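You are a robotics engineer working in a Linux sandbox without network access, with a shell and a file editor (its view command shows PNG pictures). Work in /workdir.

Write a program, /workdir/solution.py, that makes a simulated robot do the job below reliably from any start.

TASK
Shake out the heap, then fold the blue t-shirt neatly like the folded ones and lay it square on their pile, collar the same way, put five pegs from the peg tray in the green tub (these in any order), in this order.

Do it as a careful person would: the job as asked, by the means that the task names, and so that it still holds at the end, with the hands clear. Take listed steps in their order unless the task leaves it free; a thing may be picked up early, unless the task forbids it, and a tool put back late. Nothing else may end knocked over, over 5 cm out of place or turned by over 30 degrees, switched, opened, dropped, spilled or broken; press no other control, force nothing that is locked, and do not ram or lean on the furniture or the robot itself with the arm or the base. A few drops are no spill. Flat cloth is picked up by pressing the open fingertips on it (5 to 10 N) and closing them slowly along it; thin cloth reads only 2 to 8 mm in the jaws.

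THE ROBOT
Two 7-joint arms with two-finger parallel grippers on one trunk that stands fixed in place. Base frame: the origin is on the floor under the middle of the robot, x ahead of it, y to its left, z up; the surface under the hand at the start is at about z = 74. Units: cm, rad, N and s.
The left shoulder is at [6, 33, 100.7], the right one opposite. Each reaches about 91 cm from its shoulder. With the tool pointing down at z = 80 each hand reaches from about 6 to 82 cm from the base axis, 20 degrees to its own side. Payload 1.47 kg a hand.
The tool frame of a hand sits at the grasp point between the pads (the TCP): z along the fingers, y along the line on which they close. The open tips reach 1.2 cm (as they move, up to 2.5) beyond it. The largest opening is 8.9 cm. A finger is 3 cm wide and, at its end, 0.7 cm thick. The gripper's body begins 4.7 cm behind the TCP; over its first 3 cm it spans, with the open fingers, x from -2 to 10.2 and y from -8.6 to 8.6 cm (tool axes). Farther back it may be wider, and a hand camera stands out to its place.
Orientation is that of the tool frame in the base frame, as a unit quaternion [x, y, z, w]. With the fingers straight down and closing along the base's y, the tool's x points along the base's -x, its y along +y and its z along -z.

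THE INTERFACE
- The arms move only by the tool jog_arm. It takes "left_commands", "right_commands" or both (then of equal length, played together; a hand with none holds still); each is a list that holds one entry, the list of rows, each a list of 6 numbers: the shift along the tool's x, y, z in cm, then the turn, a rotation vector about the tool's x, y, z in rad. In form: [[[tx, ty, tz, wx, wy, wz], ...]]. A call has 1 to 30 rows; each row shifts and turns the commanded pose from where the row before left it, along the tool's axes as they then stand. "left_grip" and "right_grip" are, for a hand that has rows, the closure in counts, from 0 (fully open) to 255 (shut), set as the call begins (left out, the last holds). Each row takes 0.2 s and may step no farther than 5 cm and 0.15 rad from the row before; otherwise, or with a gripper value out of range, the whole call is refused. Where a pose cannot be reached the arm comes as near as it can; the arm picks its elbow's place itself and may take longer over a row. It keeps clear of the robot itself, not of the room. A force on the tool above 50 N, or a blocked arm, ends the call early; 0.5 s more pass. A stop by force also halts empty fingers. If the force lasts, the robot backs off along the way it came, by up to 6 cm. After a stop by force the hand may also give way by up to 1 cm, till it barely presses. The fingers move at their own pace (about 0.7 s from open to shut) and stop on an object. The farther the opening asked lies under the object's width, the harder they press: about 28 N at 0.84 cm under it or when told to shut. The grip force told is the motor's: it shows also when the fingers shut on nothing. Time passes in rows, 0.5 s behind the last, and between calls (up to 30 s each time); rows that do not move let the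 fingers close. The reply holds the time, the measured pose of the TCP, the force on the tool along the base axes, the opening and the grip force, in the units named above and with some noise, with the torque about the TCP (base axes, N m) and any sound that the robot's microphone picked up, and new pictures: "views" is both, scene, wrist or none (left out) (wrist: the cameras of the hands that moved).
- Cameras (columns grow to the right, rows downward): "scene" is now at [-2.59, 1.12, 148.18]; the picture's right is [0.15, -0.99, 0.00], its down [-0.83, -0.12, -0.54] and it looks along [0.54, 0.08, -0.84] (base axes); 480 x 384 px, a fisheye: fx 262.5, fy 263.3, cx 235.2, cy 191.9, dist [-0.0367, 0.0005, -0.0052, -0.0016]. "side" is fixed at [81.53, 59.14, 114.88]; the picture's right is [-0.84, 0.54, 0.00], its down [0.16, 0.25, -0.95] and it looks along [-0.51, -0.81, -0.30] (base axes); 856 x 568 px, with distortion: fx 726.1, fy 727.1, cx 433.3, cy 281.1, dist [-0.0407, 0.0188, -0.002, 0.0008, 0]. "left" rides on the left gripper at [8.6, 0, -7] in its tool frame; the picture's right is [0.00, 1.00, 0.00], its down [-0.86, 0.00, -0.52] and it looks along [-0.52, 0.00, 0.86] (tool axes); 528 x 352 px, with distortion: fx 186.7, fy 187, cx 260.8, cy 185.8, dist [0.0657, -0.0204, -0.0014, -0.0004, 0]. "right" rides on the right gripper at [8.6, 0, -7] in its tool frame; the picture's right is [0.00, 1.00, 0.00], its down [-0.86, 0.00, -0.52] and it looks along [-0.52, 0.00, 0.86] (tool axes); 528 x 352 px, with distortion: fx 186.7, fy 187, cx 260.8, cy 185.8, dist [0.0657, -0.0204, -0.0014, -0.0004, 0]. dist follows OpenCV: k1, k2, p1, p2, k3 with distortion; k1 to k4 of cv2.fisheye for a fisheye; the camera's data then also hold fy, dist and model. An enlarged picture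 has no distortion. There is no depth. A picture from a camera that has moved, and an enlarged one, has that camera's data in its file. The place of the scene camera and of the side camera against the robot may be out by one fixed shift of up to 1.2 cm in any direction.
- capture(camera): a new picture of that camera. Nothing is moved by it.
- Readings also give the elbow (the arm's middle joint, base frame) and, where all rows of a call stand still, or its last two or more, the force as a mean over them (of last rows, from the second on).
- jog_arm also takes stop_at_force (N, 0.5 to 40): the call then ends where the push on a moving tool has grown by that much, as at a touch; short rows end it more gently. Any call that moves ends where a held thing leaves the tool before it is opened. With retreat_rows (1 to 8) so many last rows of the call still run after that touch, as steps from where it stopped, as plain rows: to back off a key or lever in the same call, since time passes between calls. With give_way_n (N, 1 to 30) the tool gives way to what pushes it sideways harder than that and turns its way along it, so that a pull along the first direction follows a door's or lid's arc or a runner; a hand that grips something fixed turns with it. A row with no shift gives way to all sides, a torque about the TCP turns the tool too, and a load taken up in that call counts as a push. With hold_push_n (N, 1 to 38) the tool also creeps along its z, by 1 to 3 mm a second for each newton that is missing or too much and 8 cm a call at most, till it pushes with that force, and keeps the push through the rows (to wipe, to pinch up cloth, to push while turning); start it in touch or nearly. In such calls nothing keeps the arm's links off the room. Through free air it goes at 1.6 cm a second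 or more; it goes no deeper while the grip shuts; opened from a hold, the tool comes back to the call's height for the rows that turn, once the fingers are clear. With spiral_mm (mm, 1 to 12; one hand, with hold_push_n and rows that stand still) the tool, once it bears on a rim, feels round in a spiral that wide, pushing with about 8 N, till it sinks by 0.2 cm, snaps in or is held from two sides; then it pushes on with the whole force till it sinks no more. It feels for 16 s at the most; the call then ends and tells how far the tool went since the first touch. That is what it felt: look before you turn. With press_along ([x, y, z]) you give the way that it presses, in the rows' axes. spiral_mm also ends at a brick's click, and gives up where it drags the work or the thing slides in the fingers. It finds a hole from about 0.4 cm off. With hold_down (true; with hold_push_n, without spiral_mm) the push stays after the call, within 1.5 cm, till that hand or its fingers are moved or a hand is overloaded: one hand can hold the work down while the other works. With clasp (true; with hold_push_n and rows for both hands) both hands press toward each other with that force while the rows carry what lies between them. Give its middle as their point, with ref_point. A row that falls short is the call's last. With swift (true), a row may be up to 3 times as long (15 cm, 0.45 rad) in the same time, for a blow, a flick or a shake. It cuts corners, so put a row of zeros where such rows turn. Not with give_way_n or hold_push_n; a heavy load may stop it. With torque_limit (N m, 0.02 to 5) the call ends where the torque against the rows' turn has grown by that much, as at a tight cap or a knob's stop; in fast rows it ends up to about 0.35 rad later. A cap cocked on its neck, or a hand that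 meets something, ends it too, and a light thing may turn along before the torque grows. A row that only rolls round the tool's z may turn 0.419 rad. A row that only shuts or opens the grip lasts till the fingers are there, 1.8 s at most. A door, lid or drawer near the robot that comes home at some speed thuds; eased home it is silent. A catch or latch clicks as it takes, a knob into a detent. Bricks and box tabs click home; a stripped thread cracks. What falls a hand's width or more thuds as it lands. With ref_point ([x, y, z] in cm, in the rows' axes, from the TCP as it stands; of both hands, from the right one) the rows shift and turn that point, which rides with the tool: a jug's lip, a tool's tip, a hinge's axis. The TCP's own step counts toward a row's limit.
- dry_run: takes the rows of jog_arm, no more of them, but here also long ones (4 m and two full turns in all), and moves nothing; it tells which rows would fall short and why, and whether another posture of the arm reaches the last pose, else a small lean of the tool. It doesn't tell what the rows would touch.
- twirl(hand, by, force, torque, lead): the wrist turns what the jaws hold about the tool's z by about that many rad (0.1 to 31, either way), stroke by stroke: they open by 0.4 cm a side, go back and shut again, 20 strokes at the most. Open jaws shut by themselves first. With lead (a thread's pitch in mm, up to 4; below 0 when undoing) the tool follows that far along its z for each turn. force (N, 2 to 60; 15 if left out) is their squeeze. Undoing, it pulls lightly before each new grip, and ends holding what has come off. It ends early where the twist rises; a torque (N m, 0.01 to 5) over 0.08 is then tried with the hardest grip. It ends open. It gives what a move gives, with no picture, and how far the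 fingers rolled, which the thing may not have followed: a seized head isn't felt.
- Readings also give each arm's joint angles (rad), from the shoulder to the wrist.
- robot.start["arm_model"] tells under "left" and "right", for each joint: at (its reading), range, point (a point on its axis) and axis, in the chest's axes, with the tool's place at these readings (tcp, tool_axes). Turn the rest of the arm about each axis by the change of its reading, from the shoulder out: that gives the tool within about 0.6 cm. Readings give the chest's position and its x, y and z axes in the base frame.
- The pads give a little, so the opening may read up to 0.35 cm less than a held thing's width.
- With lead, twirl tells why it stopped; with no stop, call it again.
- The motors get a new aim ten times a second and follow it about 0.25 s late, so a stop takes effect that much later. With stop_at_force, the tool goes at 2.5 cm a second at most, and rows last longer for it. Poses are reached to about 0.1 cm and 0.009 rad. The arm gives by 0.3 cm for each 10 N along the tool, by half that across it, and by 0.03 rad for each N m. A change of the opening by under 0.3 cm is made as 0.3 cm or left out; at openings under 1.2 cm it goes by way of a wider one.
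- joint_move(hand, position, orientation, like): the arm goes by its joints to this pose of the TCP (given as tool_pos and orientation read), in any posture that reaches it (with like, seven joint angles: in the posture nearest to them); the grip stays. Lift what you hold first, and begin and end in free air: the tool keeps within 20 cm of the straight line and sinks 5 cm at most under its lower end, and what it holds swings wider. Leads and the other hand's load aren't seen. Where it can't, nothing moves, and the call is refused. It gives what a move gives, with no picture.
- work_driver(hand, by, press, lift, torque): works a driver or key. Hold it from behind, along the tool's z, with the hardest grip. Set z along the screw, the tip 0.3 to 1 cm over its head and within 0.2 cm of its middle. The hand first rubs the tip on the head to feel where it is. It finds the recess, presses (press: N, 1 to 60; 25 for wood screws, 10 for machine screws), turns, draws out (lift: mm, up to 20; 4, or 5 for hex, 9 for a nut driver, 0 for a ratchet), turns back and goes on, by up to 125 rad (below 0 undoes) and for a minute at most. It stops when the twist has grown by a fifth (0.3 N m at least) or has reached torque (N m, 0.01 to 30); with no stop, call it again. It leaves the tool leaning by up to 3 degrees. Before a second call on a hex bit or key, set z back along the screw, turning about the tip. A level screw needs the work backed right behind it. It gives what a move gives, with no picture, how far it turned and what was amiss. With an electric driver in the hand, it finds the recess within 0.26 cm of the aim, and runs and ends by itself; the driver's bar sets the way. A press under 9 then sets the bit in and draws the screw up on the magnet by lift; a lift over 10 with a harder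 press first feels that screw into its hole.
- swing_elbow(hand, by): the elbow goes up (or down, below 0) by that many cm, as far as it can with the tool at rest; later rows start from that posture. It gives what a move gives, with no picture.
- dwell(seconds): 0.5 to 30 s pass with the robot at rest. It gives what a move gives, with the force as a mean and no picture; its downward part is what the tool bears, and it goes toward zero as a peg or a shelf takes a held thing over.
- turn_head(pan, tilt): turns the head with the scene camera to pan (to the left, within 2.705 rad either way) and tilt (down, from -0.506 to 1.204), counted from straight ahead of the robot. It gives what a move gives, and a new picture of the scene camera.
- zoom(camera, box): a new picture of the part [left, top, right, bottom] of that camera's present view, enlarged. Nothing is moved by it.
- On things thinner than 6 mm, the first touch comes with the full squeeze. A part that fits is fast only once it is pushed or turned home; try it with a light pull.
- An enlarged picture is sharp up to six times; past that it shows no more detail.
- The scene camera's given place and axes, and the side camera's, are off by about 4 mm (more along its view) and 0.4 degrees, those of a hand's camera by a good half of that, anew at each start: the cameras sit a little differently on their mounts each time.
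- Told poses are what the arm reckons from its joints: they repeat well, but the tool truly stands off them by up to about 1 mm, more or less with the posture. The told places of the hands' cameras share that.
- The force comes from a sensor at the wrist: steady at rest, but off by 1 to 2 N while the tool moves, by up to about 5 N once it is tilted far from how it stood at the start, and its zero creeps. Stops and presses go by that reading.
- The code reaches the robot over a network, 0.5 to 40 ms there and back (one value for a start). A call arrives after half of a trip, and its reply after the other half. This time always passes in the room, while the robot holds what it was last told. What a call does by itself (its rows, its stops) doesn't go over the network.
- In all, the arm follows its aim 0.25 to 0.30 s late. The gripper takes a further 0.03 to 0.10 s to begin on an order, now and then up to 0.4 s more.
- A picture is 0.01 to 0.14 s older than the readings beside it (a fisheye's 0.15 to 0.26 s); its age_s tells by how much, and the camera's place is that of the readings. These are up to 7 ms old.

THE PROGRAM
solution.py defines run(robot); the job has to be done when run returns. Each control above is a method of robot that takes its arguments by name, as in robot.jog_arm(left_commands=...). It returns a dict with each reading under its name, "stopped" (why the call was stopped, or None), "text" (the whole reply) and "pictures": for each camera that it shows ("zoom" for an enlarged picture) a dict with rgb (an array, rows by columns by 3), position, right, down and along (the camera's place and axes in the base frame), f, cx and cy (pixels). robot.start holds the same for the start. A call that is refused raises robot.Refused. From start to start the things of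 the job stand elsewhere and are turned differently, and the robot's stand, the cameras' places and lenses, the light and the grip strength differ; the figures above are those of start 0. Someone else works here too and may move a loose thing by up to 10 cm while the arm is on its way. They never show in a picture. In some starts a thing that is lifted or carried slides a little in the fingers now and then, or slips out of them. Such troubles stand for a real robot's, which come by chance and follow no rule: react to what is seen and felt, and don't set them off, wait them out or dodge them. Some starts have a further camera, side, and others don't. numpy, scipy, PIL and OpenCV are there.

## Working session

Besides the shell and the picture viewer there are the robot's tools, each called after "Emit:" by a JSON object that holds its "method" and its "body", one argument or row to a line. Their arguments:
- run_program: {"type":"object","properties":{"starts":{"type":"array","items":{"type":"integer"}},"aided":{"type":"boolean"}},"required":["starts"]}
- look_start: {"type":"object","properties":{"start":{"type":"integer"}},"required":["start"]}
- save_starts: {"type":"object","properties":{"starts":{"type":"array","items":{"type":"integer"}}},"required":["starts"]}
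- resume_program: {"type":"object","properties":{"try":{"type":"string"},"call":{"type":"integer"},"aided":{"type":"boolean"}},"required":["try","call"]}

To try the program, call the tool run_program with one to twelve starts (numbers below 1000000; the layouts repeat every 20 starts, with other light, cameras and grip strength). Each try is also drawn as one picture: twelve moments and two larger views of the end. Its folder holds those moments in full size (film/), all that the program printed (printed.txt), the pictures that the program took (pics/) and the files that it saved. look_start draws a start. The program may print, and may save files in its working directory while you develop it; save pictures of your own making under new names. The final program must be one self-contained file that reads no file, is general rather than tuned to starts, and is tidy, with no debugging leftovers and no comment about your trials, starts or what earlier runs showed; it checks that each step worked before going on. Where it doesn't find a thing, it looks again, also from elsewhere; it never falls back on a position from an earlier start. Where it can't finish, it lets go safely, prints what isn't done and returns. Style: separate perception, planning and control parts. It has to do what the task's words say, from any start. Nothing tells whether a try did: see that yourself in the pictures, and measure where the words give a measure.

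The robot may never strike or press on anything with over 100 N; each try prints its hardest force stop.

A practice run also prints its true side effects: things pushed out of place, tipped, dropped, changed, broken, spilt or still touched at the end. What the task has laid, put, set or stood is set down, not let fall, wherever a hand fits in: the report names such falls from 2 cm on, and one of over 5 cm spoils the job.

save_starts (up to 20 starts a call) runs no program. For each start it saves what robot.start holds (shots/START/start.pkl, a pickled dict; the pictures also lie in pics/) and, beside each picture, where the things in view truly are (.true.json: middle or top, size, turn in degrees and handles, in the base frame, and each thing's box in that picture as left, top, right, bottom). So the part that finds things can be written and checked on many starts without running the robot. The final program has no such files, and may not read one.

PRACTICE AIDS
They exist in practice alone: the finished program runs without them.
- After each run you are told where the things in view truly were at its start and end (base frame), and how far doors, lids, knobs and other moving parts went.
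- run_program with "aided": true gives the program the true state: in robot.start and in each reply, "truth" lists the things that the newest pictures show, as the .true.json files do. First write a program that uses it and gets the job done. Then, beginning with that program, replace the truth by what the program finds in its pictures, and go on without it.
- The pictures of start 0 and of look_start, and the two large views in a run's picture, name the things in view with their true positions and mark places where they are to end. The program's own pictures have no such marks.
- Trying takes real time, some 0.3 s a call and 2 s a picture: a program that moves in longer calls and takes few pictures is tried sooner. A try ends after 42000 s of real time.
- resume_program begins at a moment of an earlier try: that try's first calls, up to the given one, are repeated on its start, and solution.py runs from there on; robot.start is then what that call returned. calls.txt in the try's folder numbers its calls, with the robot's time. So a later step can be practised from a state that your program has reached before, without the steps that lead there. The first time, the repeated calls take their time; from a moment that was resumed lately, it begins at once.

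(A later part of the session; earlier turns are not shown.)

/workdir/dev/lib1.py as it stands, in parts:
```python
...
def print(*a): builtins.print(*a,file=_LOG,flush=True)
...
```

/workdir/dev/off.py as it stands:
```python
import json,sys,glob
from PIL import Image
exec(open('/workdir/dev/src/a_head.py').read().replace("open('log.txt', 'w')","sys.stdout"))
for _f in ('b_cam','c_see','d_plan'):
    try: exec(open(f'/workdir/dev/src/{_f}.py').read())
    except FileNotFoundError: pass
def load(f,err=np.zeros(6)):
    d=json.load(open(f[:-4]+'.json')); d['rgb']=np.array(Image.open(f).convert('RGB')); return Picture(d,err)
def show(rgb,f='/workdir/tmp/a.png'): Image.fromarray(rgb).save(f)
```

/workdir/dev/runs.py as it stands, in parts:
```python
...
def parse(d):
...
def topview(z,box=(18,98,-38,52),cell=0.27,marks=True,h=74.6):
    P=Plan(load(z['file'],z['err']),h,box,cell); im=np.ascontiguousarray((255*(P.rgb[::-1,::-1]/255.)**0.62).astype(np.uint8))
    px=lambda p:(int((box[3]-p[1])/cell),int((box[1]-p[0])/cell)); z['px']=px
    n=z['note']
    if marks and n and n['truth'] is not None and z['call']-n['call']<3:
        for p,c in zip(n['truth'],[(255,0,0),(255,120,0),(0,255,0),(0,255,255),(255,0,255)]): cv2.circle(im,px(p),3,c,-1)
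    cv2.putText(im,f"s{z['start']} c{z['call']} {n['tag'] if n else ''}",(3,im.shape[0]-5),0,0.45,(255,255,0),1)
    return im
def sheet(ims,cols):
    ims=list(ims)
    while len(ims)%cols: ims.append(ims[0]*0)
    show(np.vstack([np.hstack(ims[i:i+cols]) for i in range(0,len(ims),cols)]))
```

View /workdir/tmp/a.png

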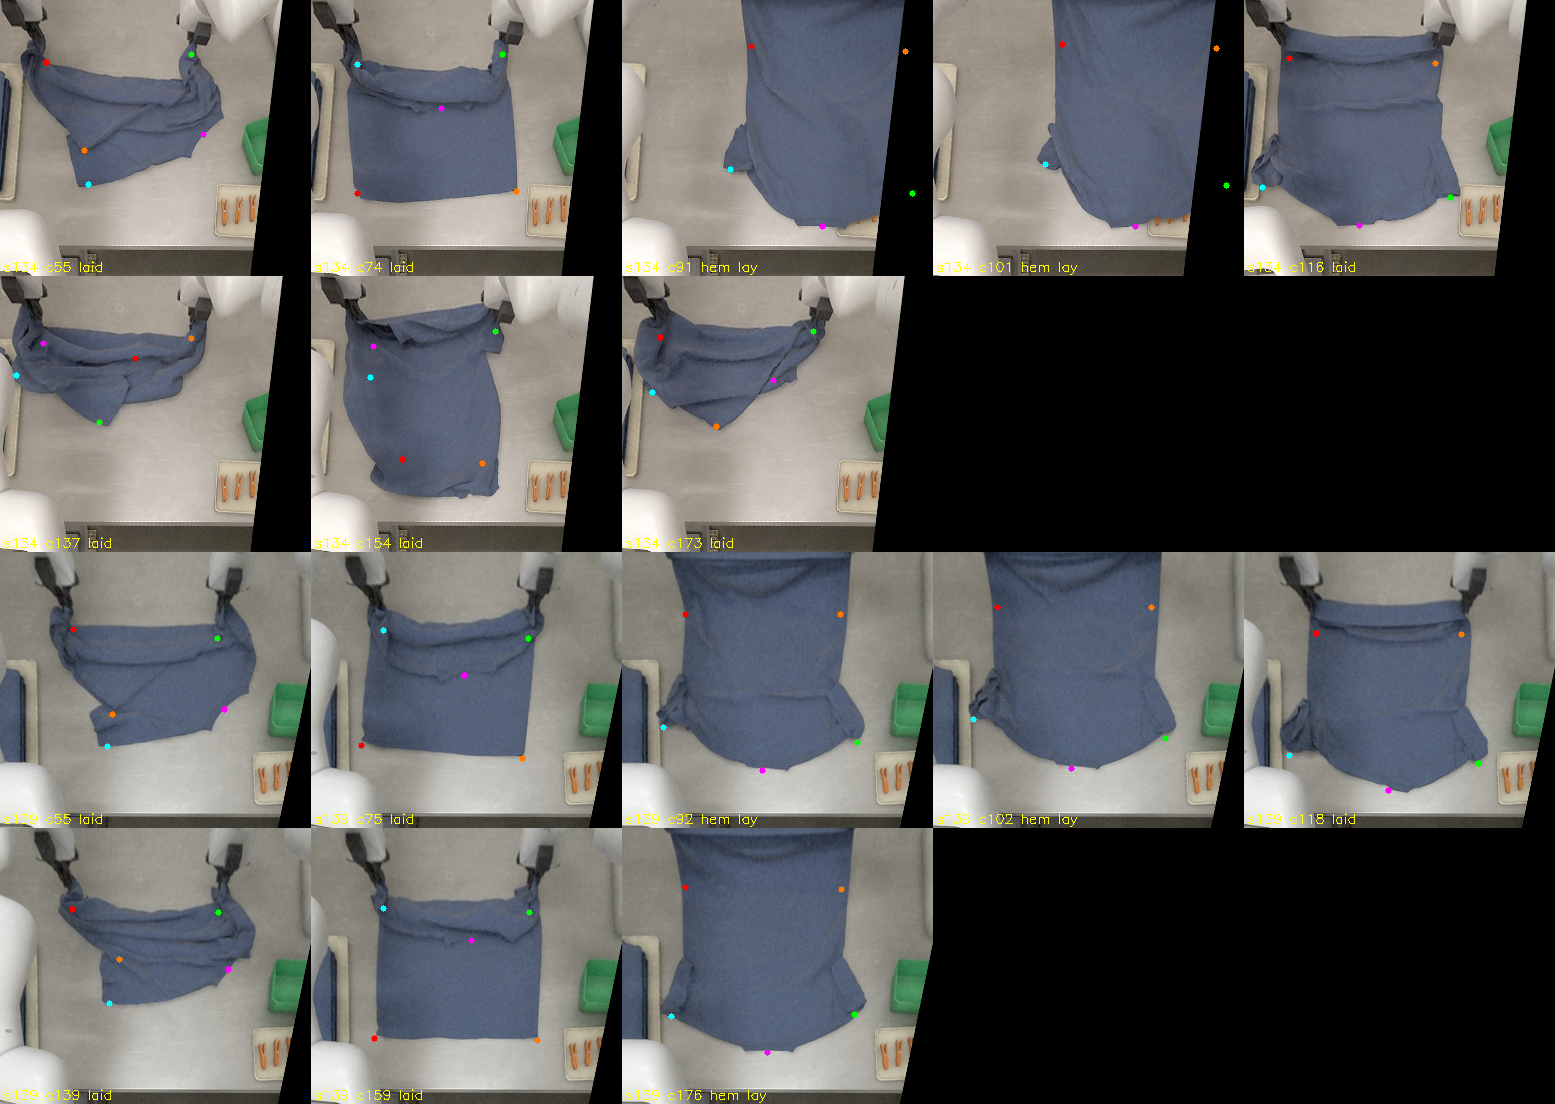

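```bash
cd /workdir; grep -h "^survey" runs/042_start*/log.txt | cut -c1-260; echo; awk '/side left/{p=1} p{print}' runs/042_start123/log.txt | grep -v "^      hem" | cut -c1-420 | head -60
```

```text
survey edge 27.0 top 78.32 pile <[50.8 62.8] -7.1 [34.3 26.9]> tray <[50.8 62.8] -7.1 [36.3 33.6]> pegs <[ 38.3 -28.7] 12.1 [14.9 21.2]> tub <[ 56.8 -28.7] 0.0 [12.2 15.2]> middle <[27.  13.6] 0.0 > lane <[31.5 16. ] 0.0 >
survey edge 27.2 top 78.27 pile <[52.5 62.6] -0.1 [34.7 27.3]> tray <[52.5 62.8] -0.7 [36.7 34. ]> pegs <[ 39.4 -28.3] -7.1 [15.1 21.1]> tub <[ 56.9 -24.5] 0.0 [12.2 15.2]> middle <[27.2 14.4] 0.0 > lane <[31.7 16. ] 0.0 >
survey edge 27.2 top 78.28 pile <[50.4 54.5] 2.8 [34.9 27.6]> tray <[50.4 54.8] 2.3 [36.9 33.8]> pegs <[ 39.1 -29.9] -12.8 [15.  20.9]> tub <[ 57.8 -32.7] -4.4 [11.9 14.9]> middle <[27.2  9.6] 0.0 > lane <[31.7 12. ] 0.0 >
survey edge 27.0 top 78.24 pile <[53.2 63.9] 0.0 [34.5 27.2]> tray <[53.2 64. ] 0.0 [36.5 33.7]> pegs <[ 36.6 -34. ] -9.5 [15.1 21.1]> tub <[ 55.3 -23. ] -14.0 [12.  14.9]> middle <[27.  16.4] 0.0 > lane <[31.5 18. ] 0.0 >
survey edge 27.4 top 78.28 pile <[61.3 62.4] 1.9 [34.3 27.2]> tray <[61.3 62.6] 0.8 [36.3 33.6]> pegs <[ 35.8 -36.1] -7.4 [14.9 20.9]> tub <[ 56.2 -22.4] 14.0 [12.1 15. ]> middle <[27.4 15.9] 0.0 > lane <[31.9 17. ] 0.0 >
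survey edge 27.4 top 78.36 pile <[57.6 47.6] 5.6 [34.4 27.3]> tray <[57.6 47.9] 4.5 [36.4 33.7]> pegs <[ 39.2 -38.8] 13.9 [15.2 21.2]> tub <[ 61.8 -34.1] 5.7 [12.1 15.1]> middle <[27.4  1.9] 0.0 > lane <[31.9  5. ] 0.0 >
survey edge 21.6 top 78.26 pile <[47.6 54.9] 0.0 [34.6 27.5]> tray <[47.6 55.1] 0.0 [36.6 33.8]> pegs <[ 33.7 -31.2] -11.8 [14.9 20.9]> tub <[ 52.4 -37.7] 3.8 [12.1 15. ]> middle <[21.6  9.3] 0.0 > lane <[29.  10.5] 0.0 >
survey edge 27.2 top 78.22 pile <[49.4 58.7] -3.2 [34.3 27. ]> tray <[49.5 58.9] -4.4 [36.3 33.4]> pegs <[ 40.7 -32.9] 0.3 [15.  21.1]> tub <[ 59.7 -32.3] 7.1 [12.1 14.9]> middle <[27.2  9.3] 0.0 > lane <[31.7 10.5] 0.0 >
survey edge 22.0 top 78.36 pile <[43.7 57.8] 6.0 [34.3 27. ]> tray <[43.6 58.1] 4.8 [36.3 33.4]> pegs <[ 34.6 -32.8] -0.6 [15.  20.8]> tub <[ 52.5 -31.2] -1.8 [12.  14.8]> middle <[22.   8.8] 0.0 > lane <[29.  10.5] 0.0 >
survey edge 26.8 top 78.34 pile <[59.1 63.1] -3.0 [34.6 27.3]> tray <[59.1 63.3] -3.6 [36.6 34.1]> pegs <[ 36.2 -20.8] -3.0 [15.  20.9]> tub <[ 53.6 -25.9] 20.6 [12.2 15. ]> middle <[26.8 17.6] 0.0 > lane <[31.3 -8. ] 0.0 >
survey edge 21.8 top 78.28 pile <[50.1 62.1] -2.6 [34.3 27.1]> tray <[50.1 62.3] -3.7 [36.3 33.5]> pegs <[ 33.8 -27. ] 6.2 [15.  21.1]> tub <[ 53.9 -22.6] 5.7 [12.1 15. ]> middle <[21.8 15. ] 0.0 > lane <[29. 17.] 0.0 >
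survey edge 22.2 top 78.29 pile <[45.1 57.7] 1.8 [34.  26.9]> tray <[45.1 57.8] 0.6 [36.  33.4]> pegs <[ 32.4 -31.8] 3.5 [15.1 20.9]> tub <[ 49.1 -32.6] -3.8 [12.3 14.9]> middle <[22.2 10. ] 0.0 > lane <[29. 11.] 0.0 >

[131 235.2s 5981] side left L [ 42.1  47.9 102. ] 2.41 [ 0.4 -0.3  0.1] R [ 42. -32. 102.] 2.41 [-0.5 -0.4  0.6] j1j3 [-0.2 -0.2] [-0.  0.]
   packet <[54.9 -3.4] 6.1 [36.  25.1]> collar [37.3 -7.4] gap 1.71
   pile <[57.6 47.6] 5.8 [34.5 27.3]> tray <[57.6 47.8] 4.6 [36.5 33.7]>
[139 245.8s 5996] rim L [45.  29.9 74.5] 0.49 [ 0.2 -0.9  0.6] R [ 42.1 -31.9 102. ] 2.41 [-0.4 -0.2  0.4] j1j3 [0.1 0.1] [-0.  0.]
[140 252.2s 6017] slid tray L [31.  25.6 74.6] 0.49 [ 1.5  0.6 -3.6] R [ 42.1 -31.9 102. ] 2.41 [-0.4 -0.2  0.2] j1j3 [0.2 0.2] [-0.  0.]
   torque [-0.13, -0.06, -0.14] True None
[142 270.3s 6081] slid tray L [72.  18.5 74.8] 0.52 [ 2.1  0.8 -4.3] R [ 42.1 -31.9 102. ] 2.41 [-0.5  0.1  0.3] j1j3 [0.2 0.1] [-0.  0.]
   torque [-0.17, 0.2, -0.79] True None
[148 278.9s 6093] rim L [51.5 48.2 74.6] 0.49 [ 3.3 -2.  -0.2] R [ 42.1 -31.9 102. ] 2.41 [-0.4  0.3  0.2] j1j3 [-0.2 -0.1] [-0.  0.]
[149 284.8s 6113] slid tray L [41.3 40.2 74.7] 0.43 [ 1.7  1.3 -2.2] R [ 42.1 -31.9 102. ] 2.41 [ 0.  -0.1  0.1] j1j3 [-0.  -0.2] [-0.  0.]
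   torque [-0.16, 0.1, -0.12] True None
[150 289.6s 6130] slid tray L [37.6 31.  75. ] 0.43 [ 0.6 -0.8 -5. ] R [ 42.1 -31.9 102. ] 2.41 [-0.3 -0.1  0.2] j1j3 [-0.1  0.2] [-0.  0.]
   torque [0.28, 0.09, 0.03] True None
[156 298.6s 6143] rim L [71.2 30.3 74.6] 0.43 [-3.   0.6  1.1] R [ 42. -32. 102.] 2.41 [-0.5 -0.2  0.4] j1j3 [0. 0.] [-0.  0.]
[157 302.7s 6155] slid tray L [62.3 30.2 74.7] 0.43 [ 4.1  0.6 -1.7] R [ 42.1 -31.9 102. ] 2.41 [-0.5 -0.2  0.5] j1j3 [0. 0.] [-0.  0.]
   torque [-0.04, 0.08, -0.1] True None
   pile <[45.5 31.7] 89.6 [34.6 27.3]> tray <[45.5 31.7] 88.9 [36.5 33.7]>
   packet <[54.9 -3.4] 5.9 [36.  25.1]> collar [37.4 -7.5] gap 1.69
   pinch [['left', array([ 49.4, -14.9]), 5.92, 0.0, 0.07], ['right', array([ 70.9, -12.3]), 5.92, 0.0, 0.07]]
   REFUSED left [ 49.4 -14.9  89.5   0.1   0.    0.1] the robot refused a call: it found no way there; nothing moved
   REFUSED left [ 49.4 -14.9  89.5   0.1   0.    0.1] the robot refused a call: it found no way there; nothing moved
   SHORT [['left', array([ 49.4, -14.9,  89.5,   0.1,   0. ,   0.1]), array([ 48.6, -11.4,  90. ]), [0.54, 0.62, 0.41, 1.34, -0.29, 1.29, 1.06]]] ['left hand out of reach, approached as far as the arm can: row 15 (row 15: the arm would meet the other arm; short by 3.6 cm and 0.0 rad)']
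   SHORT [['left', array([ 49.4, -14.9,  89.5,   0.1,   0. ,   0.1]), array([ 48.6, -11.4,  90.6]), [0.54, 0.62, 0.41, 1.32, -0.29, 1.31, 1.06]]] ['left hand out of reach, approached as far as the arm can: row 1 (row 1: the arm would meet the other arm; short by 3.8 cm and 0.017 rad)']
   SHORT [['left', array([ 49.4, -14.9,  89.5,   0.1,   0. ,   0.1]), array([ 48.6, -11.4,  90.6]), [0.54, 0.62, 0.41, 1.32, -0.29, 1.31, 1.06]]] ['left hand out of reach, approached as far as the arm can: row 1 (row 1: the arm would meet the other arm; short by 3.8 cm and 0.017 rad)']
   SHORT [['left', array([ 49.4, -14.9,  89.5,   0.1,   0. ,   0.1]), array([ 48.6, -11.4,  90.6]), [0.54, 0.62, 0.41, 1.32, -0.29, 1.31, 1.06]]] ['left hand out of reach, approached as far as the arm can: row 1 (row 1: the arm would meet the other arm; short by 3.8 cm and 0.017 rad)']
TROUBLE a place was out of reach
[173 323.8s 6181] trouble L [ 48.6 -11.4  90.6] 8.09 [ 0.8  0.4 -0.2] R [ 70.9 -12.2  89.5] 2.41 [ 0.  -0.1  0.6] j1j3 [0.5 0.4] [0.2 0.2]
   pinch [['right', array([72. ,  7.2]), 17.33, 0.33, -0.14]]
[182 339.8s 6341] shut L [ 42.1  48.  102. ] 3.16 [0.4 0.5 0.1] R [72.2  7.4 74.7] 0.41 [ 0.3 -0.6  7. ] j1j3 [-0.2 -0.2] [0.5 0.2]
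[184 347.2s 6541] cleared L [ 42.1  48.  102. ] 3.16 [0.3 0.3 0.2] R [ 46.9  -7.1 155.5] 0.35 [ 0.3  0.1 -1.4] j1j3 [-0.2 -0.2] [0.4 0.3]
[191 359.8s 6899] laid down L [ 42.  48. 102.] 3.16 [0.5 0.1 0.4] R [ 41.9 -32.  102. ] 3.07 [ 0.  -0.1  0.3] j1j3 [-0.2 -0.2] [0. 0.]
[195 366.9s 6909] rim L [62.3 31.4 74.6] 0.49 [0.6 0.8 0.9] R [ 42. -32. 102.] 3.07 [-0.1 -0.1 -0.2] j1j3 [ 0. -0.] [0. 0.]
[196 371.0s 6924] slid tray L [71.3 30.3 74.6] 0.43 [ 0.1  1.2 -4.3] R [ 42. -32. 102.] 3.07 [ 0.  -0.6  0.3] j1j3 [ 0.1 -0. ] [0. 0.]
   torque [0.03, 0.09, -0.02] True None
[202 381.3s 6939] rim L [37.7 31.  74.6] 0.49 [ 0.4 -0.8  0.5] R [ 42. -32. 102.] 3.07 [-0.1 -0.1  0.3] j1j3 [-0.   0.1] [0. 0.]
[203 385.9s 6954] slid tray L [41.2 40.3 74.7] 0.43 [-1.   0.7 -5.4] R [ 42. -32. 102.] 3.07 [ 0.2 -0.4  0.4] j1j3 [ 0.  -0.2] [0. 0.]
   torque [-0.05, 0.1, 0.0] True None
[204 391.8s 6975] slid tray L [51.3 48.1 75. ] 0.43 [-1.2  0.3 -4.5] R [ 42.  -31.9 102. ] 3.07 [0.1 0.1 0.2] j1j3 [-0.1 -0.2] [0. 0.]
   torque [-0.02, 0.09, -0.31] True None
[210 400.6s 6988] rim L [72.  18.2 74.5] 0.43 [-1.4  1.2  0.3] R [ 42. -32. 102.] 3.07 [0.3 0.3 0.2] j1j3 [0.2 0.1] [0. 0.]
[212 418.6s 7048] slid tray L [31.2 25.9 74.9] 0.49 [ 0.1  1.4 -4.6] R [ 42. -32. 102.] 3.07 [-0.3  0.3  0.6] j1j3 [0.2 0.2] [0. 0.]
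   torque [-0.09, 0.0, 0.7] True None
[213 424.9s 7067] slid tray L [45.  29.6 74.8] 0.49 [-1.2 -0.9 -4.5] R [ 42. -32. 102.] 3.07 [-0.4  0.1  0.4] j1j3 [0.  0.1] [0. 0.]
   torque [-0.21, 0.07, 0.42] True None
   seen <[57.6 47.3] 5.0 [34.6 27.3]> guess <[57.6 47.3] 4.2 [36.5 33.7]> rim <[57.6 47.3] 2.5 [36.5 33.7]>
   pinch [['right', array([55.6,  2.7]), 26.53, 0.0, -0.07]]
[226 440.8s 7257] shut L [ 42.  48. 102.] 7.95 [0.4 0.3 0. ] R [56.   2.6 74.4] 0.67 [ 0.5 -1.4  7. ] j1j3 [-0.2 -0.2] [0.4 0.3]
[228 448.3s 7493] hang L [ 42.  48. 102.] 7.95 [ 0.9  0.8 -0.1] R [ 46.7  -2.4 155.5] 0.64 [ 0.  -0.1 -1.3] j1j3 [-0.2 -0.2] [0.6 0.1]
   yaw -1.7
[230 456.6s 7710] trailed L [ 42.  48. 102.] 7.95 [0.4 0.5 0.3] R [ 82.4 -11.2  94.1] 0.61 [ 0.5 -0.2 -0.3] j1j3 [-0.2 -0.2] [ 0.3 -0.1]
   pinch [['left', array([44.6,  1.9]), 43.72, 0.0, -0.07]]
[235 465.7s 7970] shut L [44.8  1.7 74.4] 0.49 [ 0.9 -0.6  7.3] R [ 82.4 -11.1  94.1] 0.61 [-0.1  0.3  0.1] j1j3 [0.4 0.3] [ 0.3 -0.1]
   span 44.27 pull 0.6 slack 0.61
   span 48.01 pull 0.7 slack 0.61
   span 51.46 pull 1.0 slack 0.61
   span 54.29 pull 1.3 slack 0.61
   span 56.33 pull 1.6 slack 0.61
   span 57.75 pull 1.3 slack 0.61
   span 59.87 pull 1.5 slack 0.61
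   span 61.5 pull 1.6 slack 0.61
```

```bash
cd /workdir; grep -E "pinch|next|yaw" runs/042_start128/log.txt | cut -c1-200; python3 - <<'E'
exec(open('/workdir/dev/off.py').read()); exec(open('/workdir/dev/runs.py').read())
ims=[]
for k in (128,):
    zs,notes=parse(f'/workdir/runs/042_start{k}')
    sel=[z for z in zs if z['call']>18]
    print(k,[(z['call'],z['note'] and z['note']['tag']) for z in sel])
    ims+=[topview(z,cell=0.22) for z in sel[-8:]]
sheet(ims,4)
E
```

```text
   pinch [['right', array([63.1, 22.3]), 33.36, 0.43, -0.17]]
   yaw -1.7
   pinch [['left', array([49.9, -2.6]), -53.62, 0.0, 0.07]]
   next neck keeper left None span 51.98 first True
   pinch [['left', array([58.7, 37.1]), 43.88, 0.0, -0.07]]
   next lowest keeper None None span 61.49 first False
   pinch [['left', array([63.8, 32.2]), 51.28, 0.0, -0.07]]
   next neck keeper left None span 56.17 first False
   pinch [['right', array([68.1,  1.4]), 114.82, 0.07, -0.0]]
   next neck keeper left None span 30.08 first False
   pinch [['right', array([63. , -6.9]), -22.41, 0.0, 0.07]]
   next neck keeper left None span 54.25 first False
   pinch [['right', array([62.9, 17.3]), 58.74, 0.27, 0.01]]
128 [(20, None), (22, None), (23, None), (32, 'trailed'), (51, 'laid'), (74, 'laid'), (93, 'laid'), (108, 'laid'), (128, 'laid')]
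```

View /workdir/tmp/a.png

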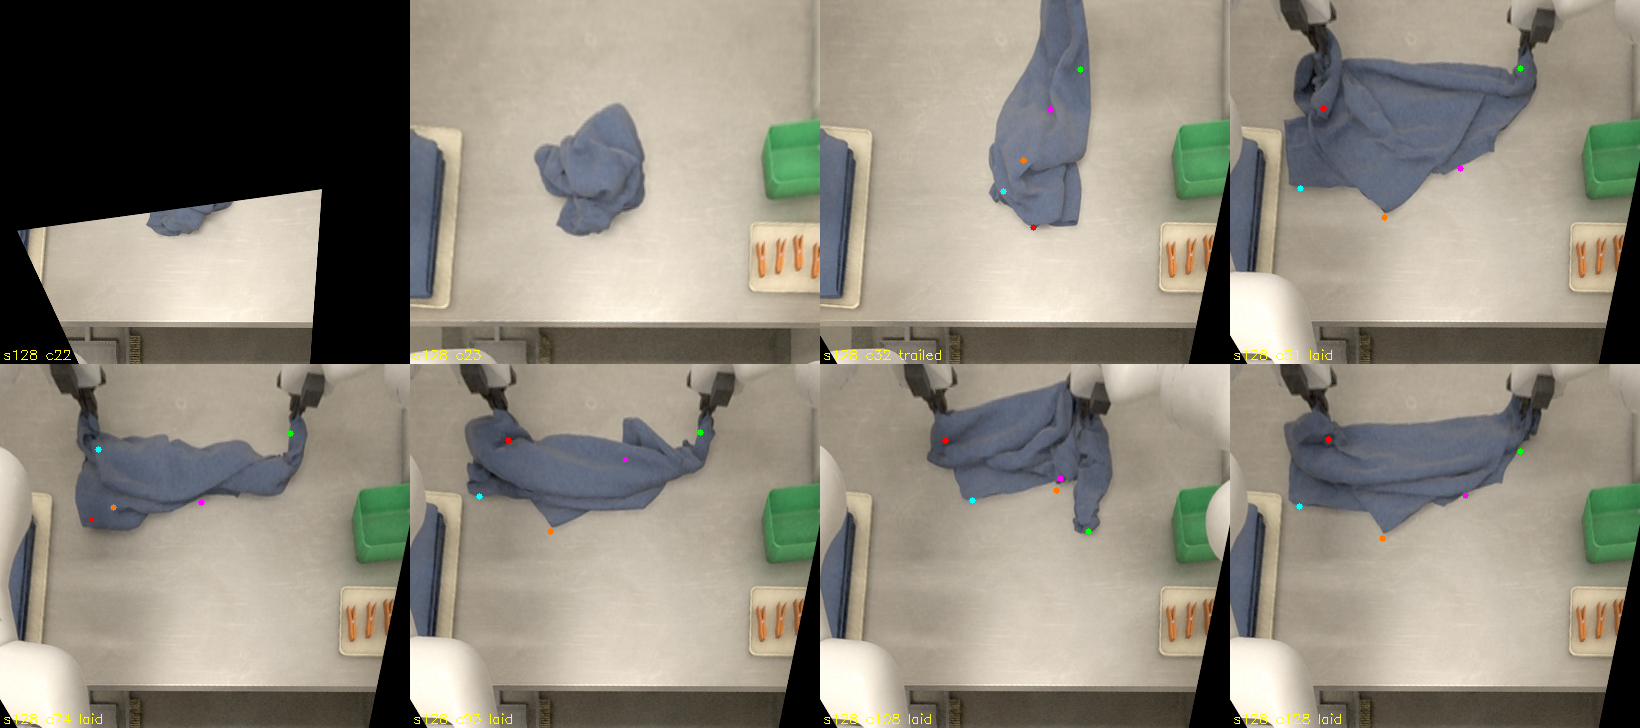

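Emit:
{"method": "look_start", "body": {
  "start": 134
}}

```text
clock: 0.0
left_tool_pos: [38.65, 6.28, 107.11]
left_orientation: [0.0, 1.0, -0.001, 0.001]
left_force: [0.0, 0.0, 0.0]
left_wrist_torque: [0.0, 0.0, 0.0]
left_opening: 8.88
left_grasp_force: 0.0
left_joint angles: [0.649, -0.195, 0.033, 1.951, 0.007, 1.384, -2.463]
left_elbow: [5.41, 33.21, 130.49]
right_tool_pos: [43.15, -31.44, 105.06]
right_orientation: [0.0, 1.0, 0.0, -0.001]
right_force: [0.0, 0.0, 0.0]
right_wrist_torque: [0.0, 0.0, 0.0]
right_opening: 8.88
right_grasp_force: 0.1
right_joint angles: [-1.119, -0.653, 0.866, 2.135, 0.483, 1.482, 2.728]
right_elbow: [2.98, -17.7, 126.0]
chest position: [0.01, 0.0, 100.69]
chest axes: [[1.0, 0.0004, 0.0], [-0.0004, 1.0, 0.0], [0.0, 0.0, 1.0]]
head pan, tilt: [0.084, 0.897]
pictures: runs/043_start134/pics/000_scene.png, runs/043_start134/pics/000_right.png, runs/043_start134/pics/000_left.png, runs/043_start134/pics/000_side.png
```

```bash
cd /workdir; for s in 109 113 121 126 130 137; do echo "== $s"; awk '/AMISS/{p=1} p{print}' runs/042_start$s/log.txt | grep -E "pinch|shut|MISS|next|cleared|laid down|trailed|^      hem" | sed -E 's/ j1j3.*//; s/ open .*//' | awk '/^      hem/{if(prev ~ /shut|laid down/ && prev !~ /xx/) print; next} {print; prev=$0}' | cut -c1-170 | head -24; done
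```

```text
== 109
AMISS injected
   pinch [['left', array([46.5, 60.7]), 86.81, 0.0, -0.07]]
[208 382.6s 7074] shut L [46.4 60.7 78.5] 0.0 [-2.8 -1.5  7.8] R [ 42. -32. 102.] 0.0 [-0.8 -0.5  0.2]
      hem [[44.6, 56.1, 78.6], [48.5, 57.2, 78.5]] slv [[43.4, 49.0, 80.2], [45.2, 44.2, 78.7]] neck [45.7, 62.6, 78.6]
   MISS ['left']
[212 393.8s 7444] shut L [47.4 60.7 78.6] 0.57 [-1.2 -0.1  6.8] R [ 42. -32. 102.] 0.0 [-0.7 -0.4  0.2]
      hem [[44.6, 56.1, 78.6], [48.2, 57.2, 78.5]] slv [[43.4, 49.1, 80.1], [45.2, 44.2, 78.7]] neck [46.7, 62.9, 78.5]
[214 401.6s 7622] cleared L [ 46.1   7.2 155.6] 0.27 [ 0.3  0.  -1.7] R [ 42. -32. 102.] 0.0 [-0.8 -0.5  0.1]
[221 415.1s 7868] laid down L [ 42.  48. 102.] 3.09 [-0.4  0.1  0.2] R [ 42. -32. 102.] 3.09 [-0.7 -0.3  0.1]
      hem [[29.1, 2.5, 74.2], [31.9, 0.2, 74.5]] slv [[65.9, 5.4, 75.1], [65.3, 4.8, 74.6]] neck [81.3, 7.3, 78.1]
      hem [[29.1, 2.5, 74.2], [31.9, 0.2, 74.5]] slv [[65.9, 5.4, 75.1], [65.3, 4.8, 74.6]] neck [81.3, 7.3, 78.1]
      hem [[29.1, 2.5, 74.2], [31.9, 0.2, 74.5]] slv [[65.9, 5.4, 75.1], [65.3, 4.8, 74.6]] neck [81.3, 7.3, 78.1]
      hem [[29.1, 2.5, 74.2], [31.9, 0.2, 74.5]] slv [[65.9, 5.4, 75.1], [65.3, 4.8, 74.6]] neck [81.3, 7.3, 78.1]
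      hem [[29.1, 2.5, 74.2], [31.9, 0.2, 74.5]] slv [[65.9, 5.4, 75.1], [65.3, 4.8, 74.6]] neck [81.3, 7.3, 78.1]
      hem [[29.1, 2.5, 74.2], [31.9, 0.2, 74.5]] slv [[65.9, 5.4, 75.1], [65.3, 4.8, 74.6]] neck [81.3, 7.3, 78.1]
      hem [[29.1, 2.5, 74.2], [31.9, 0.2, 74.5]] slv [[65.9, 5.4, 75.1], [65.3, 4.8, 74.6]] neck [81.3, 7.3, 78.1]
      hem [[29.1, 2.5, 74.2], [31.9, 0.2, 74.5]] slv [[65.9, 5.4, 75.1], [65.3, 4.8, 74.6]] neck [81.3, 7.3, 78.1]
      hem [[29.1, 2.5, 74.2], [31.9, 0.2, 74.5]] slv [[65.9, 5.4, 75.1], [65.3, 4.8, 74.6]] neck [81.3, 7.3, 78.1]
   pinch [['left', array([84.5,  8.7]), -25.8, 0.58, -0.19]]
[256 498.2s 8162] shut L [84.7  8.7 74.9] 0.23 [-1.3  0.2  7.6] R [ 42. -32. 102.] 3.09 [-0.9 -0.5 -0.1]
      hem [[29.1, 2.5, 74.2], [31.9, 0.2, 74.5]] slv [[65.9, 5.5, 75.1], [65.3, 4.8, 74.6]] neck [82.6, 9.0, 74.6]
      hem [[48.3, 18.1, 86.4], [44.0, 23.4, 82.6]] slv [[48.3, 13.7, 114.3], [52.8, 18.0, 127.0]] neck [44.3, 17.7, 152.3]
[260 517.3s 8576] trailed L [82.  26.  94.2] 0.23 [0.2 0.2 0.4] R [ 42. -32. 102.] 3.09 [-1.  -0.8 -0.2]
   pinch [['right', array([39.4, 12.1]), 105.79, 0.0, -0.07]]
== 113
AMISS injected
   pinch [['left', array([45.2, 57.4]), 90.0, 0.0, -0.07]]
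[211 395.1s 7481] shut L [45.3 57.4 78.5] 0.0 [-2.5 -1.6  7.6] R [ 42. -32. 102.] 0.0 [-0.5  0.2 -0.2]
      hem [[42.0, 53.0, 79.3], [58.7, 50.2, 80.2]] slv [[42.4, 45.9, 79.8], [44.3, 44.5, 78.7]] neck [46.2, 60.2, 78.5]
   MISS ['left']
[215 401.7s 7611] shut L [46.  57.3 78.5] 0.0 [-1.6 -1.7  7.7] R [ 42. -32. 102.] 0.0 [-0.5  0.3 -0.2]
      hem [[42.0, 52.9, 79.2], [58.6, 50.3, 80.2]] slv [[42.4, 45.9, 79.8], [44.3, 44.5, 78.7]] neck [45.6, 60.3, 78.5]
   MISS ['left']
[219 408.3s 7748] shut L [47.5 57.4 78.5] 0.0 [-3.  -1.8  8.4] R [ 42. -32. 102.] 0.0 [-0.5  0.5 -0.1]
      hem [[42.0, 52.9, 79.2], [58.5, 50.3, 80.2]] slv [[42.4, 45.9, 79.8], [44.3, 44.5, 78.7]] neck [45.5, 60.2, 78.7]
   MISS ['left']
   pinch [['left', array([45.2, 34.2]), 90.0, 0.0, -0.07]]
[227 423.6s 8028] shut L [45.4 34.2 79. ] 0.36 [-1.6  0.1  7.6] R [ 42. -32. 102.] 3.08 [-0.6  0.7  0. ]
      hem [[42.0, 52.9, 79.2], [57.6, 50.4, 80.6]] slv [[42.4, 45.9, 79.8], [44.3, 44.5, 78.7]] neck [45.2, 60.3, 78.8]
[229 431.5s 8270] cleared L [ 45.9   5.  155.9] 0.36 [ 0.2  0.  -1. ] R [ 42. -32. 102.] 3.08 [-0.5  0.6  0.1]
[236 444.5s 8562] laid down L [ 42.1  48.  102.1] 3.12 [ 0.3  0.  -0.1] R [ 42. -32. 102.] 3.08 [-0.3  0.5  0. ]
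      hem [[55.6, 6.9, 74.2], [50.8, -0.5, 74.2]] slv [[72.0, -3.2, 74.1], [65.3, 7.5, 74.1]] neck [74.2, 2.7, 74.4]
      hem [[55.6, 6.9, 74.2], [50.8, -0.5, 74.2]] slv [[72.0, -3.2, 74.1], [65.3, 7.5, 74.1]] neck [74.2, 2.7, 74.4]
      hem [[55.6, 6.9, 74.2], [50.8, -0.5, 74.2]] slv [[72.0, -3.2, 74.1], [65.3, 7.5, 74.1]] neck [74.2, 2.7, 74.4]
      hem [[55.6, 6.9, 74.2], [50.8, -0.5, 74.2]] slv [[72.0, -3.2, 74.1], [65.3, 7.5, 74.1]] neck [74.2, 2.7, 74.4]
== 121
AMISS injected
   pinch [['left', array([46.1, 63.7]), 89.39, 0.0, -0.07]]
[211 393.8s 7563] shut L [46.1 63.7 78.5] 0.0 [-3.4 -2.1  8.9] R [ 42. -32. 102.] 0.0 [-0.3  0.2  0. ]
      hem [[42.7, 60.5, 78.6], [58.8, 56.9, 79.4]] slv [[43.6, 50.8, 79.8], [45.7, 48.8, 78.5]] neck [45.8, 66.7, 78.5]
   MISS ['left']
[215 400.7s 7711] shut L [46.8 63.7 78.5] 0.0 [-2.8 -2.2  8.9] R [ 42. -32. 102.] 0.0 [-0.2 -0.1 -0.1]
      hem [[42.6, 60.5, 78.6], [58.8, 56.9, 79.4]] slv [[43.6, 50.8, 79.8], [45.7, 48.8, 78.5]] neck [45.4, 66.8, 78.6]
   MISS ['left']
[219 407.7s 7875] shut L [48.4 63.7 78.5] 0.0 [-1.7 -1.3  6.8] R [ 42. -32. 102.] 0.0 [-0.4  0.3 -0.3]
      hem [[42.6, 60.5, 78.6], [58.8, 56.9, 79.4]] slv [[43.6, 50.8, 79.8], [45.7, 48.8, 78.5]] neck [45.2, 66.8, 78.6]
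   MISS ['left']
   pinch [['left', array([45.8, 40.7]), 89.39, 0.0, -0.07]]
[227 422.8s 8192] shut L [46.1 40.7 79.1] 0.59 [0.  0.  6.4] R [ 42. -32. 102.] 3.07 [-0.1  0.1 -0.1]
      hem [[42.6, 60.5, 78.6], [58.6, 56.9, 79.6]] slv [[43.7, 50.8, 79.8], [45.7, 48.8, 78.5]] neck [45.0, 66.9, 78.6]
[229 430.5s 8434] cleared L [ 46.5  10.1 155.6] 0.53 [-0.1  0.1 -2.1] R [ 42. -32. 102.] 3.07 [ 0.   0.3 -0.3]
== 126
AMISS injected
   pinch [['left', array([44.6, 54.6]), 90.0, 0.0, -0.07]]
[211 389.0s 7301] shut L [44.6 54.5 78.5] 0.0 [-2.7 -1.7  8.9] R [ 42.  -32.1 102. ] 0.0 [0.1 0.2 0.2]
      hem [[40.3, 51.2, 78.6], [56.2, 47.6, 79.7]] slv [[39.8, 43.8, 79.6], [47.3, 40.7, 79.4]] neck [45.1, 56.4, 78.5]
   MISS ['left']
[215 400.1s 7632] shut L [45.4 54.6 78.6] 0.28 [-1.3 -1.2  7.6] R [ 42. -32. 102.] 0.0 [0.2 0.  0.1]
      hem [[40.5, 51.3, 78.6], [55.9, 47.9, 79.9]] slv [[39.8, 43.8, 79.6], [47.4, 40.8, 79.4]] neck [45.3, 56.5, 79.3]
[217 407.3s 7806] cleared L [ 40.3   2.8 155.8] 0.28 [-0.1  0.3 -1.7] R [ 42. -32. 102.] 0.0 [0.1 0.1 0.2]
[224 420.0s 8028] laid down L [ 42.   48.1 101.9] 3.04 [ 0.   0.5 -0.1] R [ 42. -32. 102.] 3.08 [0.1 0.  0.2]
      hem [[22.6, 0.9, 74.6], [23.0, -2.7, 74.2]] slv [[62.6, 2.6, 75.2], [58.6, 2.3, 75.3]] neck [76.0, 0.5, 77.8]
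      hem [[22.6, 0.9, 74.6], [23.0, -2.7, 74.2]] slv [[62.6, 2.6, 75.2], [58.6, 2.3, 75.3]] neck [76.0, 0.5, 77.8]
      hem [[22.6, 0.9, 74.6], [23.0, -2.7, 74.2]] slv [[62.6, 2.6, 75.2], [58.6, 2.3, 75.3]] neck [76.0, 0.5, 77.8]
      hem [[22.6, 0.9, 74.6], [23.0, -2.7, 74.2]] slv [[62.6, 2.6, 75.2], [58.6, 2.3, 75.3]] neck [76.0, 0.5, 77.8]
      hem [[22.6, 0.9, 74.6], [23.0, -2.7, 74.2]] slv [[62.6, 2.6, 75.2], [58.6, 2.3, 75.3]] neck [76.0, 0.5, 77.8]
      hem [[22.6, 0.9, 74.6], [23.0, -2.7, 74.2]] slv [[62.6, 2.6, 75.2], [58.6, 2.3, 75.3]] neck [76.0, 0.5, 77.8]
      hem [[22.6, 0.9, 74.6], [23.0, -2.7, 74.2]] slv [[62.6, 2.6, 75.2], [58.6, 2.3, 75.3]] neck [76.0, 0.5, 77.8]
      hem [[22.6, 0.9, 74.6], [23.0, -2.7, 74.2]] slv [[62.6, 2.6, 75.2], [58.6, 2.3, 75.3]] neck [76.0, 0.5, 77.8]
      hem [[22.6, 0.9, 74.6], [23.0, -2.7, 74.2]] slv [[62.6, 2.6, 75.2], [58.6, 2.3, 75.3]] neck [76.0, 0.5, 77.8]
   pinch [['right', array([79.9, -4.9]), 32.12, 0.41, 0.17]]
[259 498.8s 8289] shut L [ 42.  48. 102.] 8.0 [ 0.   0.  -0.1] R [80.  -4.9 74.6] 0.0 [-3.1 -1.6  7.8]
      hem [[22.6, 0.9, 74.6], [23.0, -2.7, 74.2]] slv [[62.6, 2.6, 75.2], [58.6, 2.3, 75.3]] neck [77.1, 0.9, 76.9]
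   MISS ['right']
[263 505.8s 8437] shut L [ 42.  48. 102.] 8.0 [ 0.   0.  -0.1] R [79.2 -4.7 74.7] 0.16 [-0.5  0.5  7.2]
      hem [[22.6, 0.9, 74.6], [23.0, -2.7, 74.2]] slv [[62.6, 2.6, 75.2], [58.7, 2.3, 75.3]] neck [78.5, -1.3, 75.6]
== 130
AMISS injected
   pinch [['left', array([44.9, 56.1]), 89.67, 0.0, -0.07]]
[210 384.9s 7276] shut L [45.  56.1 78.6] 0.0 [-1.6 -1.3  5.7] R [ 42. -32. 102.] 0.0 [ 0.3 -0.1 -0.1]
      hem [[44.0, 51.6, 78.6], [54.7, 50.0, 79.3]] slv [[41.3, 43.4, 79.3], [46.2, 39.6, 78.8]] neck [44.6, 58.6, 78.5]
   MISS ['left']
[214 391.8s 7436] shut L [45.7 56.1 78.5] 0.0 [-1.6 -2.   8.3] R [ 42. -32. 102.] 0.0 [ 0.1  0.3 -0.7]
      hem [[44.0, 51.7, 78.6], [54.6, 50.1, 79.3]] slv [[41.3, 43.4, 79.3], [46.2, 39.6, 78.8]] neck [44.1, 58.7, 78.6]
   MISS ['left']
[218 398.3s 7573] shut L [47.2 56.  78.5] 0.0 [-1.1 -1.6  7.7] R [ 42. -32. 102.] 0.0 [ 0.   0.1 -0.6]
      hem [[44.0, 51.7, 78.6], [54.5, 50.1, 79.3]] slv [[41.3, 43.4, 79.3], [46.2, 39.6, 78.8]] neck [44.0, 58.7, 78.7]
   MISS ['left']
   pinch [['left', array([44.8, 33.1]), 89.67, 0.0, -0.07]]
[226 413.2s 7864] shut L [44.9 33.1 79.2] 0.36 [0.  0.3 7. ] R [ 42. -32. 102.] 3.08 [-0.1  0.4 -0.1]
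      hem [[44.0, 51.6, 78.6], [54.4, 50.1, 79.3]] slv [[41.3, 43.4, 79.3], [46.1, 39.7, 78.9]] neck [43.7, 58.8, 78.7]
[228 421.1s 8077] cleared L [ 41.5   2.4 155.5] 0.36 [ 1.5  0.1 -0.7] R [ 42. -32. 102.] 3.08 [-0.1  0.2 -0.2]
[235 433.2s 8388] laid down L [ 42.   48.  101.9] 3.12 [0.1 0.  0.4] R [ 42. -32. 102.] 3.08 [-0.4 -0.1 -0.5]
      hem [[46.0, 2.4, 74.2], [44.6, -2.8, 74.8]] slv [[65.0, -2.2, 74.1], [55.7, 7.4, 75.0]] neck [67.4, 4.0, 75.0]
      hem [[46.0, 2.4, 74.2], [44.6, -2.8, 74.8]] slv [[65.0, -2.2, 74.1], [55.7, 7.4, 75.0]] neck [67.4, 4.0, 75.0]
      hem [[46.0, 2.4, 74.2], [44.6, -2.8, 74.8]] slv [[65.0, -2.2, 74.1], [55.7, 7.4, 75.0]] neck [67.4, 4.0, 75.0]
      hem [[46.0, 2.4, 74.2], [44.6, -2.8, 74.8]] slv [[65.0, -2.2, 74.1], [55.7, 7.4, 75.0]] neck [67.4, 4.0, 75.0]
      hem [[46.0, 2.4, 74.2], [44.6, -2.8, 74.8]] slv [[65.0, -2.2, 74.1], [55.7, 7.4, 75.0]] neck [67.4, 4.0, 75.0]
      hem [[46.0, 2.4, 74.2], [44.6, -2.8, 74.8]] slv [[65.0, -2.2, 74.1], [55.7, 7.4, 75.0]] neck [67.4, 4.0, 75.0]
      hem [[46.0, 2.4, 74.2], [44.6, -2.8, 74.8]] slv [[65.0, -2.2, 74.1], [55.7, 7.4, 75.0]] neck [67.4, 4.0, 75.0]
      hem [[46.0, 2.4, 74.2], [44.6, -2.8, 74.8]] slv [[65.0, -2.2, 74.1], [55.7, 7.4, 75.0]] neck [67.4, 4.0, 75.0]
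== 137
AMISS injected
   pinch [['left', array([45. , 60.7]), 90.0, 0.0, -0.07]]
[212 417.0s 8041] shut L [45.1 60.6 78.6] 0.0 [0.1 0.9 1.5] R [ 42. -32. 102.] 0.0 [ 0.  -0.4  0.3]
      hem [[43.6, 57.1, 78.6], [55.0, 56.5, 79.9]] slv [[40.3, 48.9, 79.3], [46.6, 44.9, 78.5]] neck [44.3, 61.8, 78.5]
   MISS ['left']
[216 423.4s 8180] shut L [45.8 60.6 78.5] 0.0 [-2.5 -0.7  7.9] R [ 42. -32. 102.] 0.0 [ 0.2 -0.2  0.3]
      hem [[43.5, 57.0, 78.6], [54.9, 56.6, 79.9]] slv [[40.3, 48.9, 79.3], [46.6, 44.9, 78.5]] neck [43.9, 62.1, 78.6]
   MISS ['left']
[220 430.6s 8374] shut L [47.4 60.7 78.5] 0.0 [-1.6 -0.8  6.4] R [ 42. -32. 102.] 0.0 [ 0.2 -0.5  0.5]
      hem [[43.5, 57.1, 78.6], [54.8, 56.6, 79.9]] slv [[40.3, 48.9, 79.3], [46.6, 44.9, 78.5]] neck [43.7, 62.1, 78.6]
   MISS ['left']
   pinch [['left', array([45. , 37.7]), 90.0, 0.0, -0.07]]
  File "solution.py", line 1700, in pinch_either
    self.arms.pinch(pinches[:1])
  File "solution.py", line 1097, in pinch
    hand = self.pinch_either(pinches)
  File "solution.py", line 1703, in pinch_either
    self.arms.pinch(pinches[1:])
  File "solution.py", line 1089, in pinch
```

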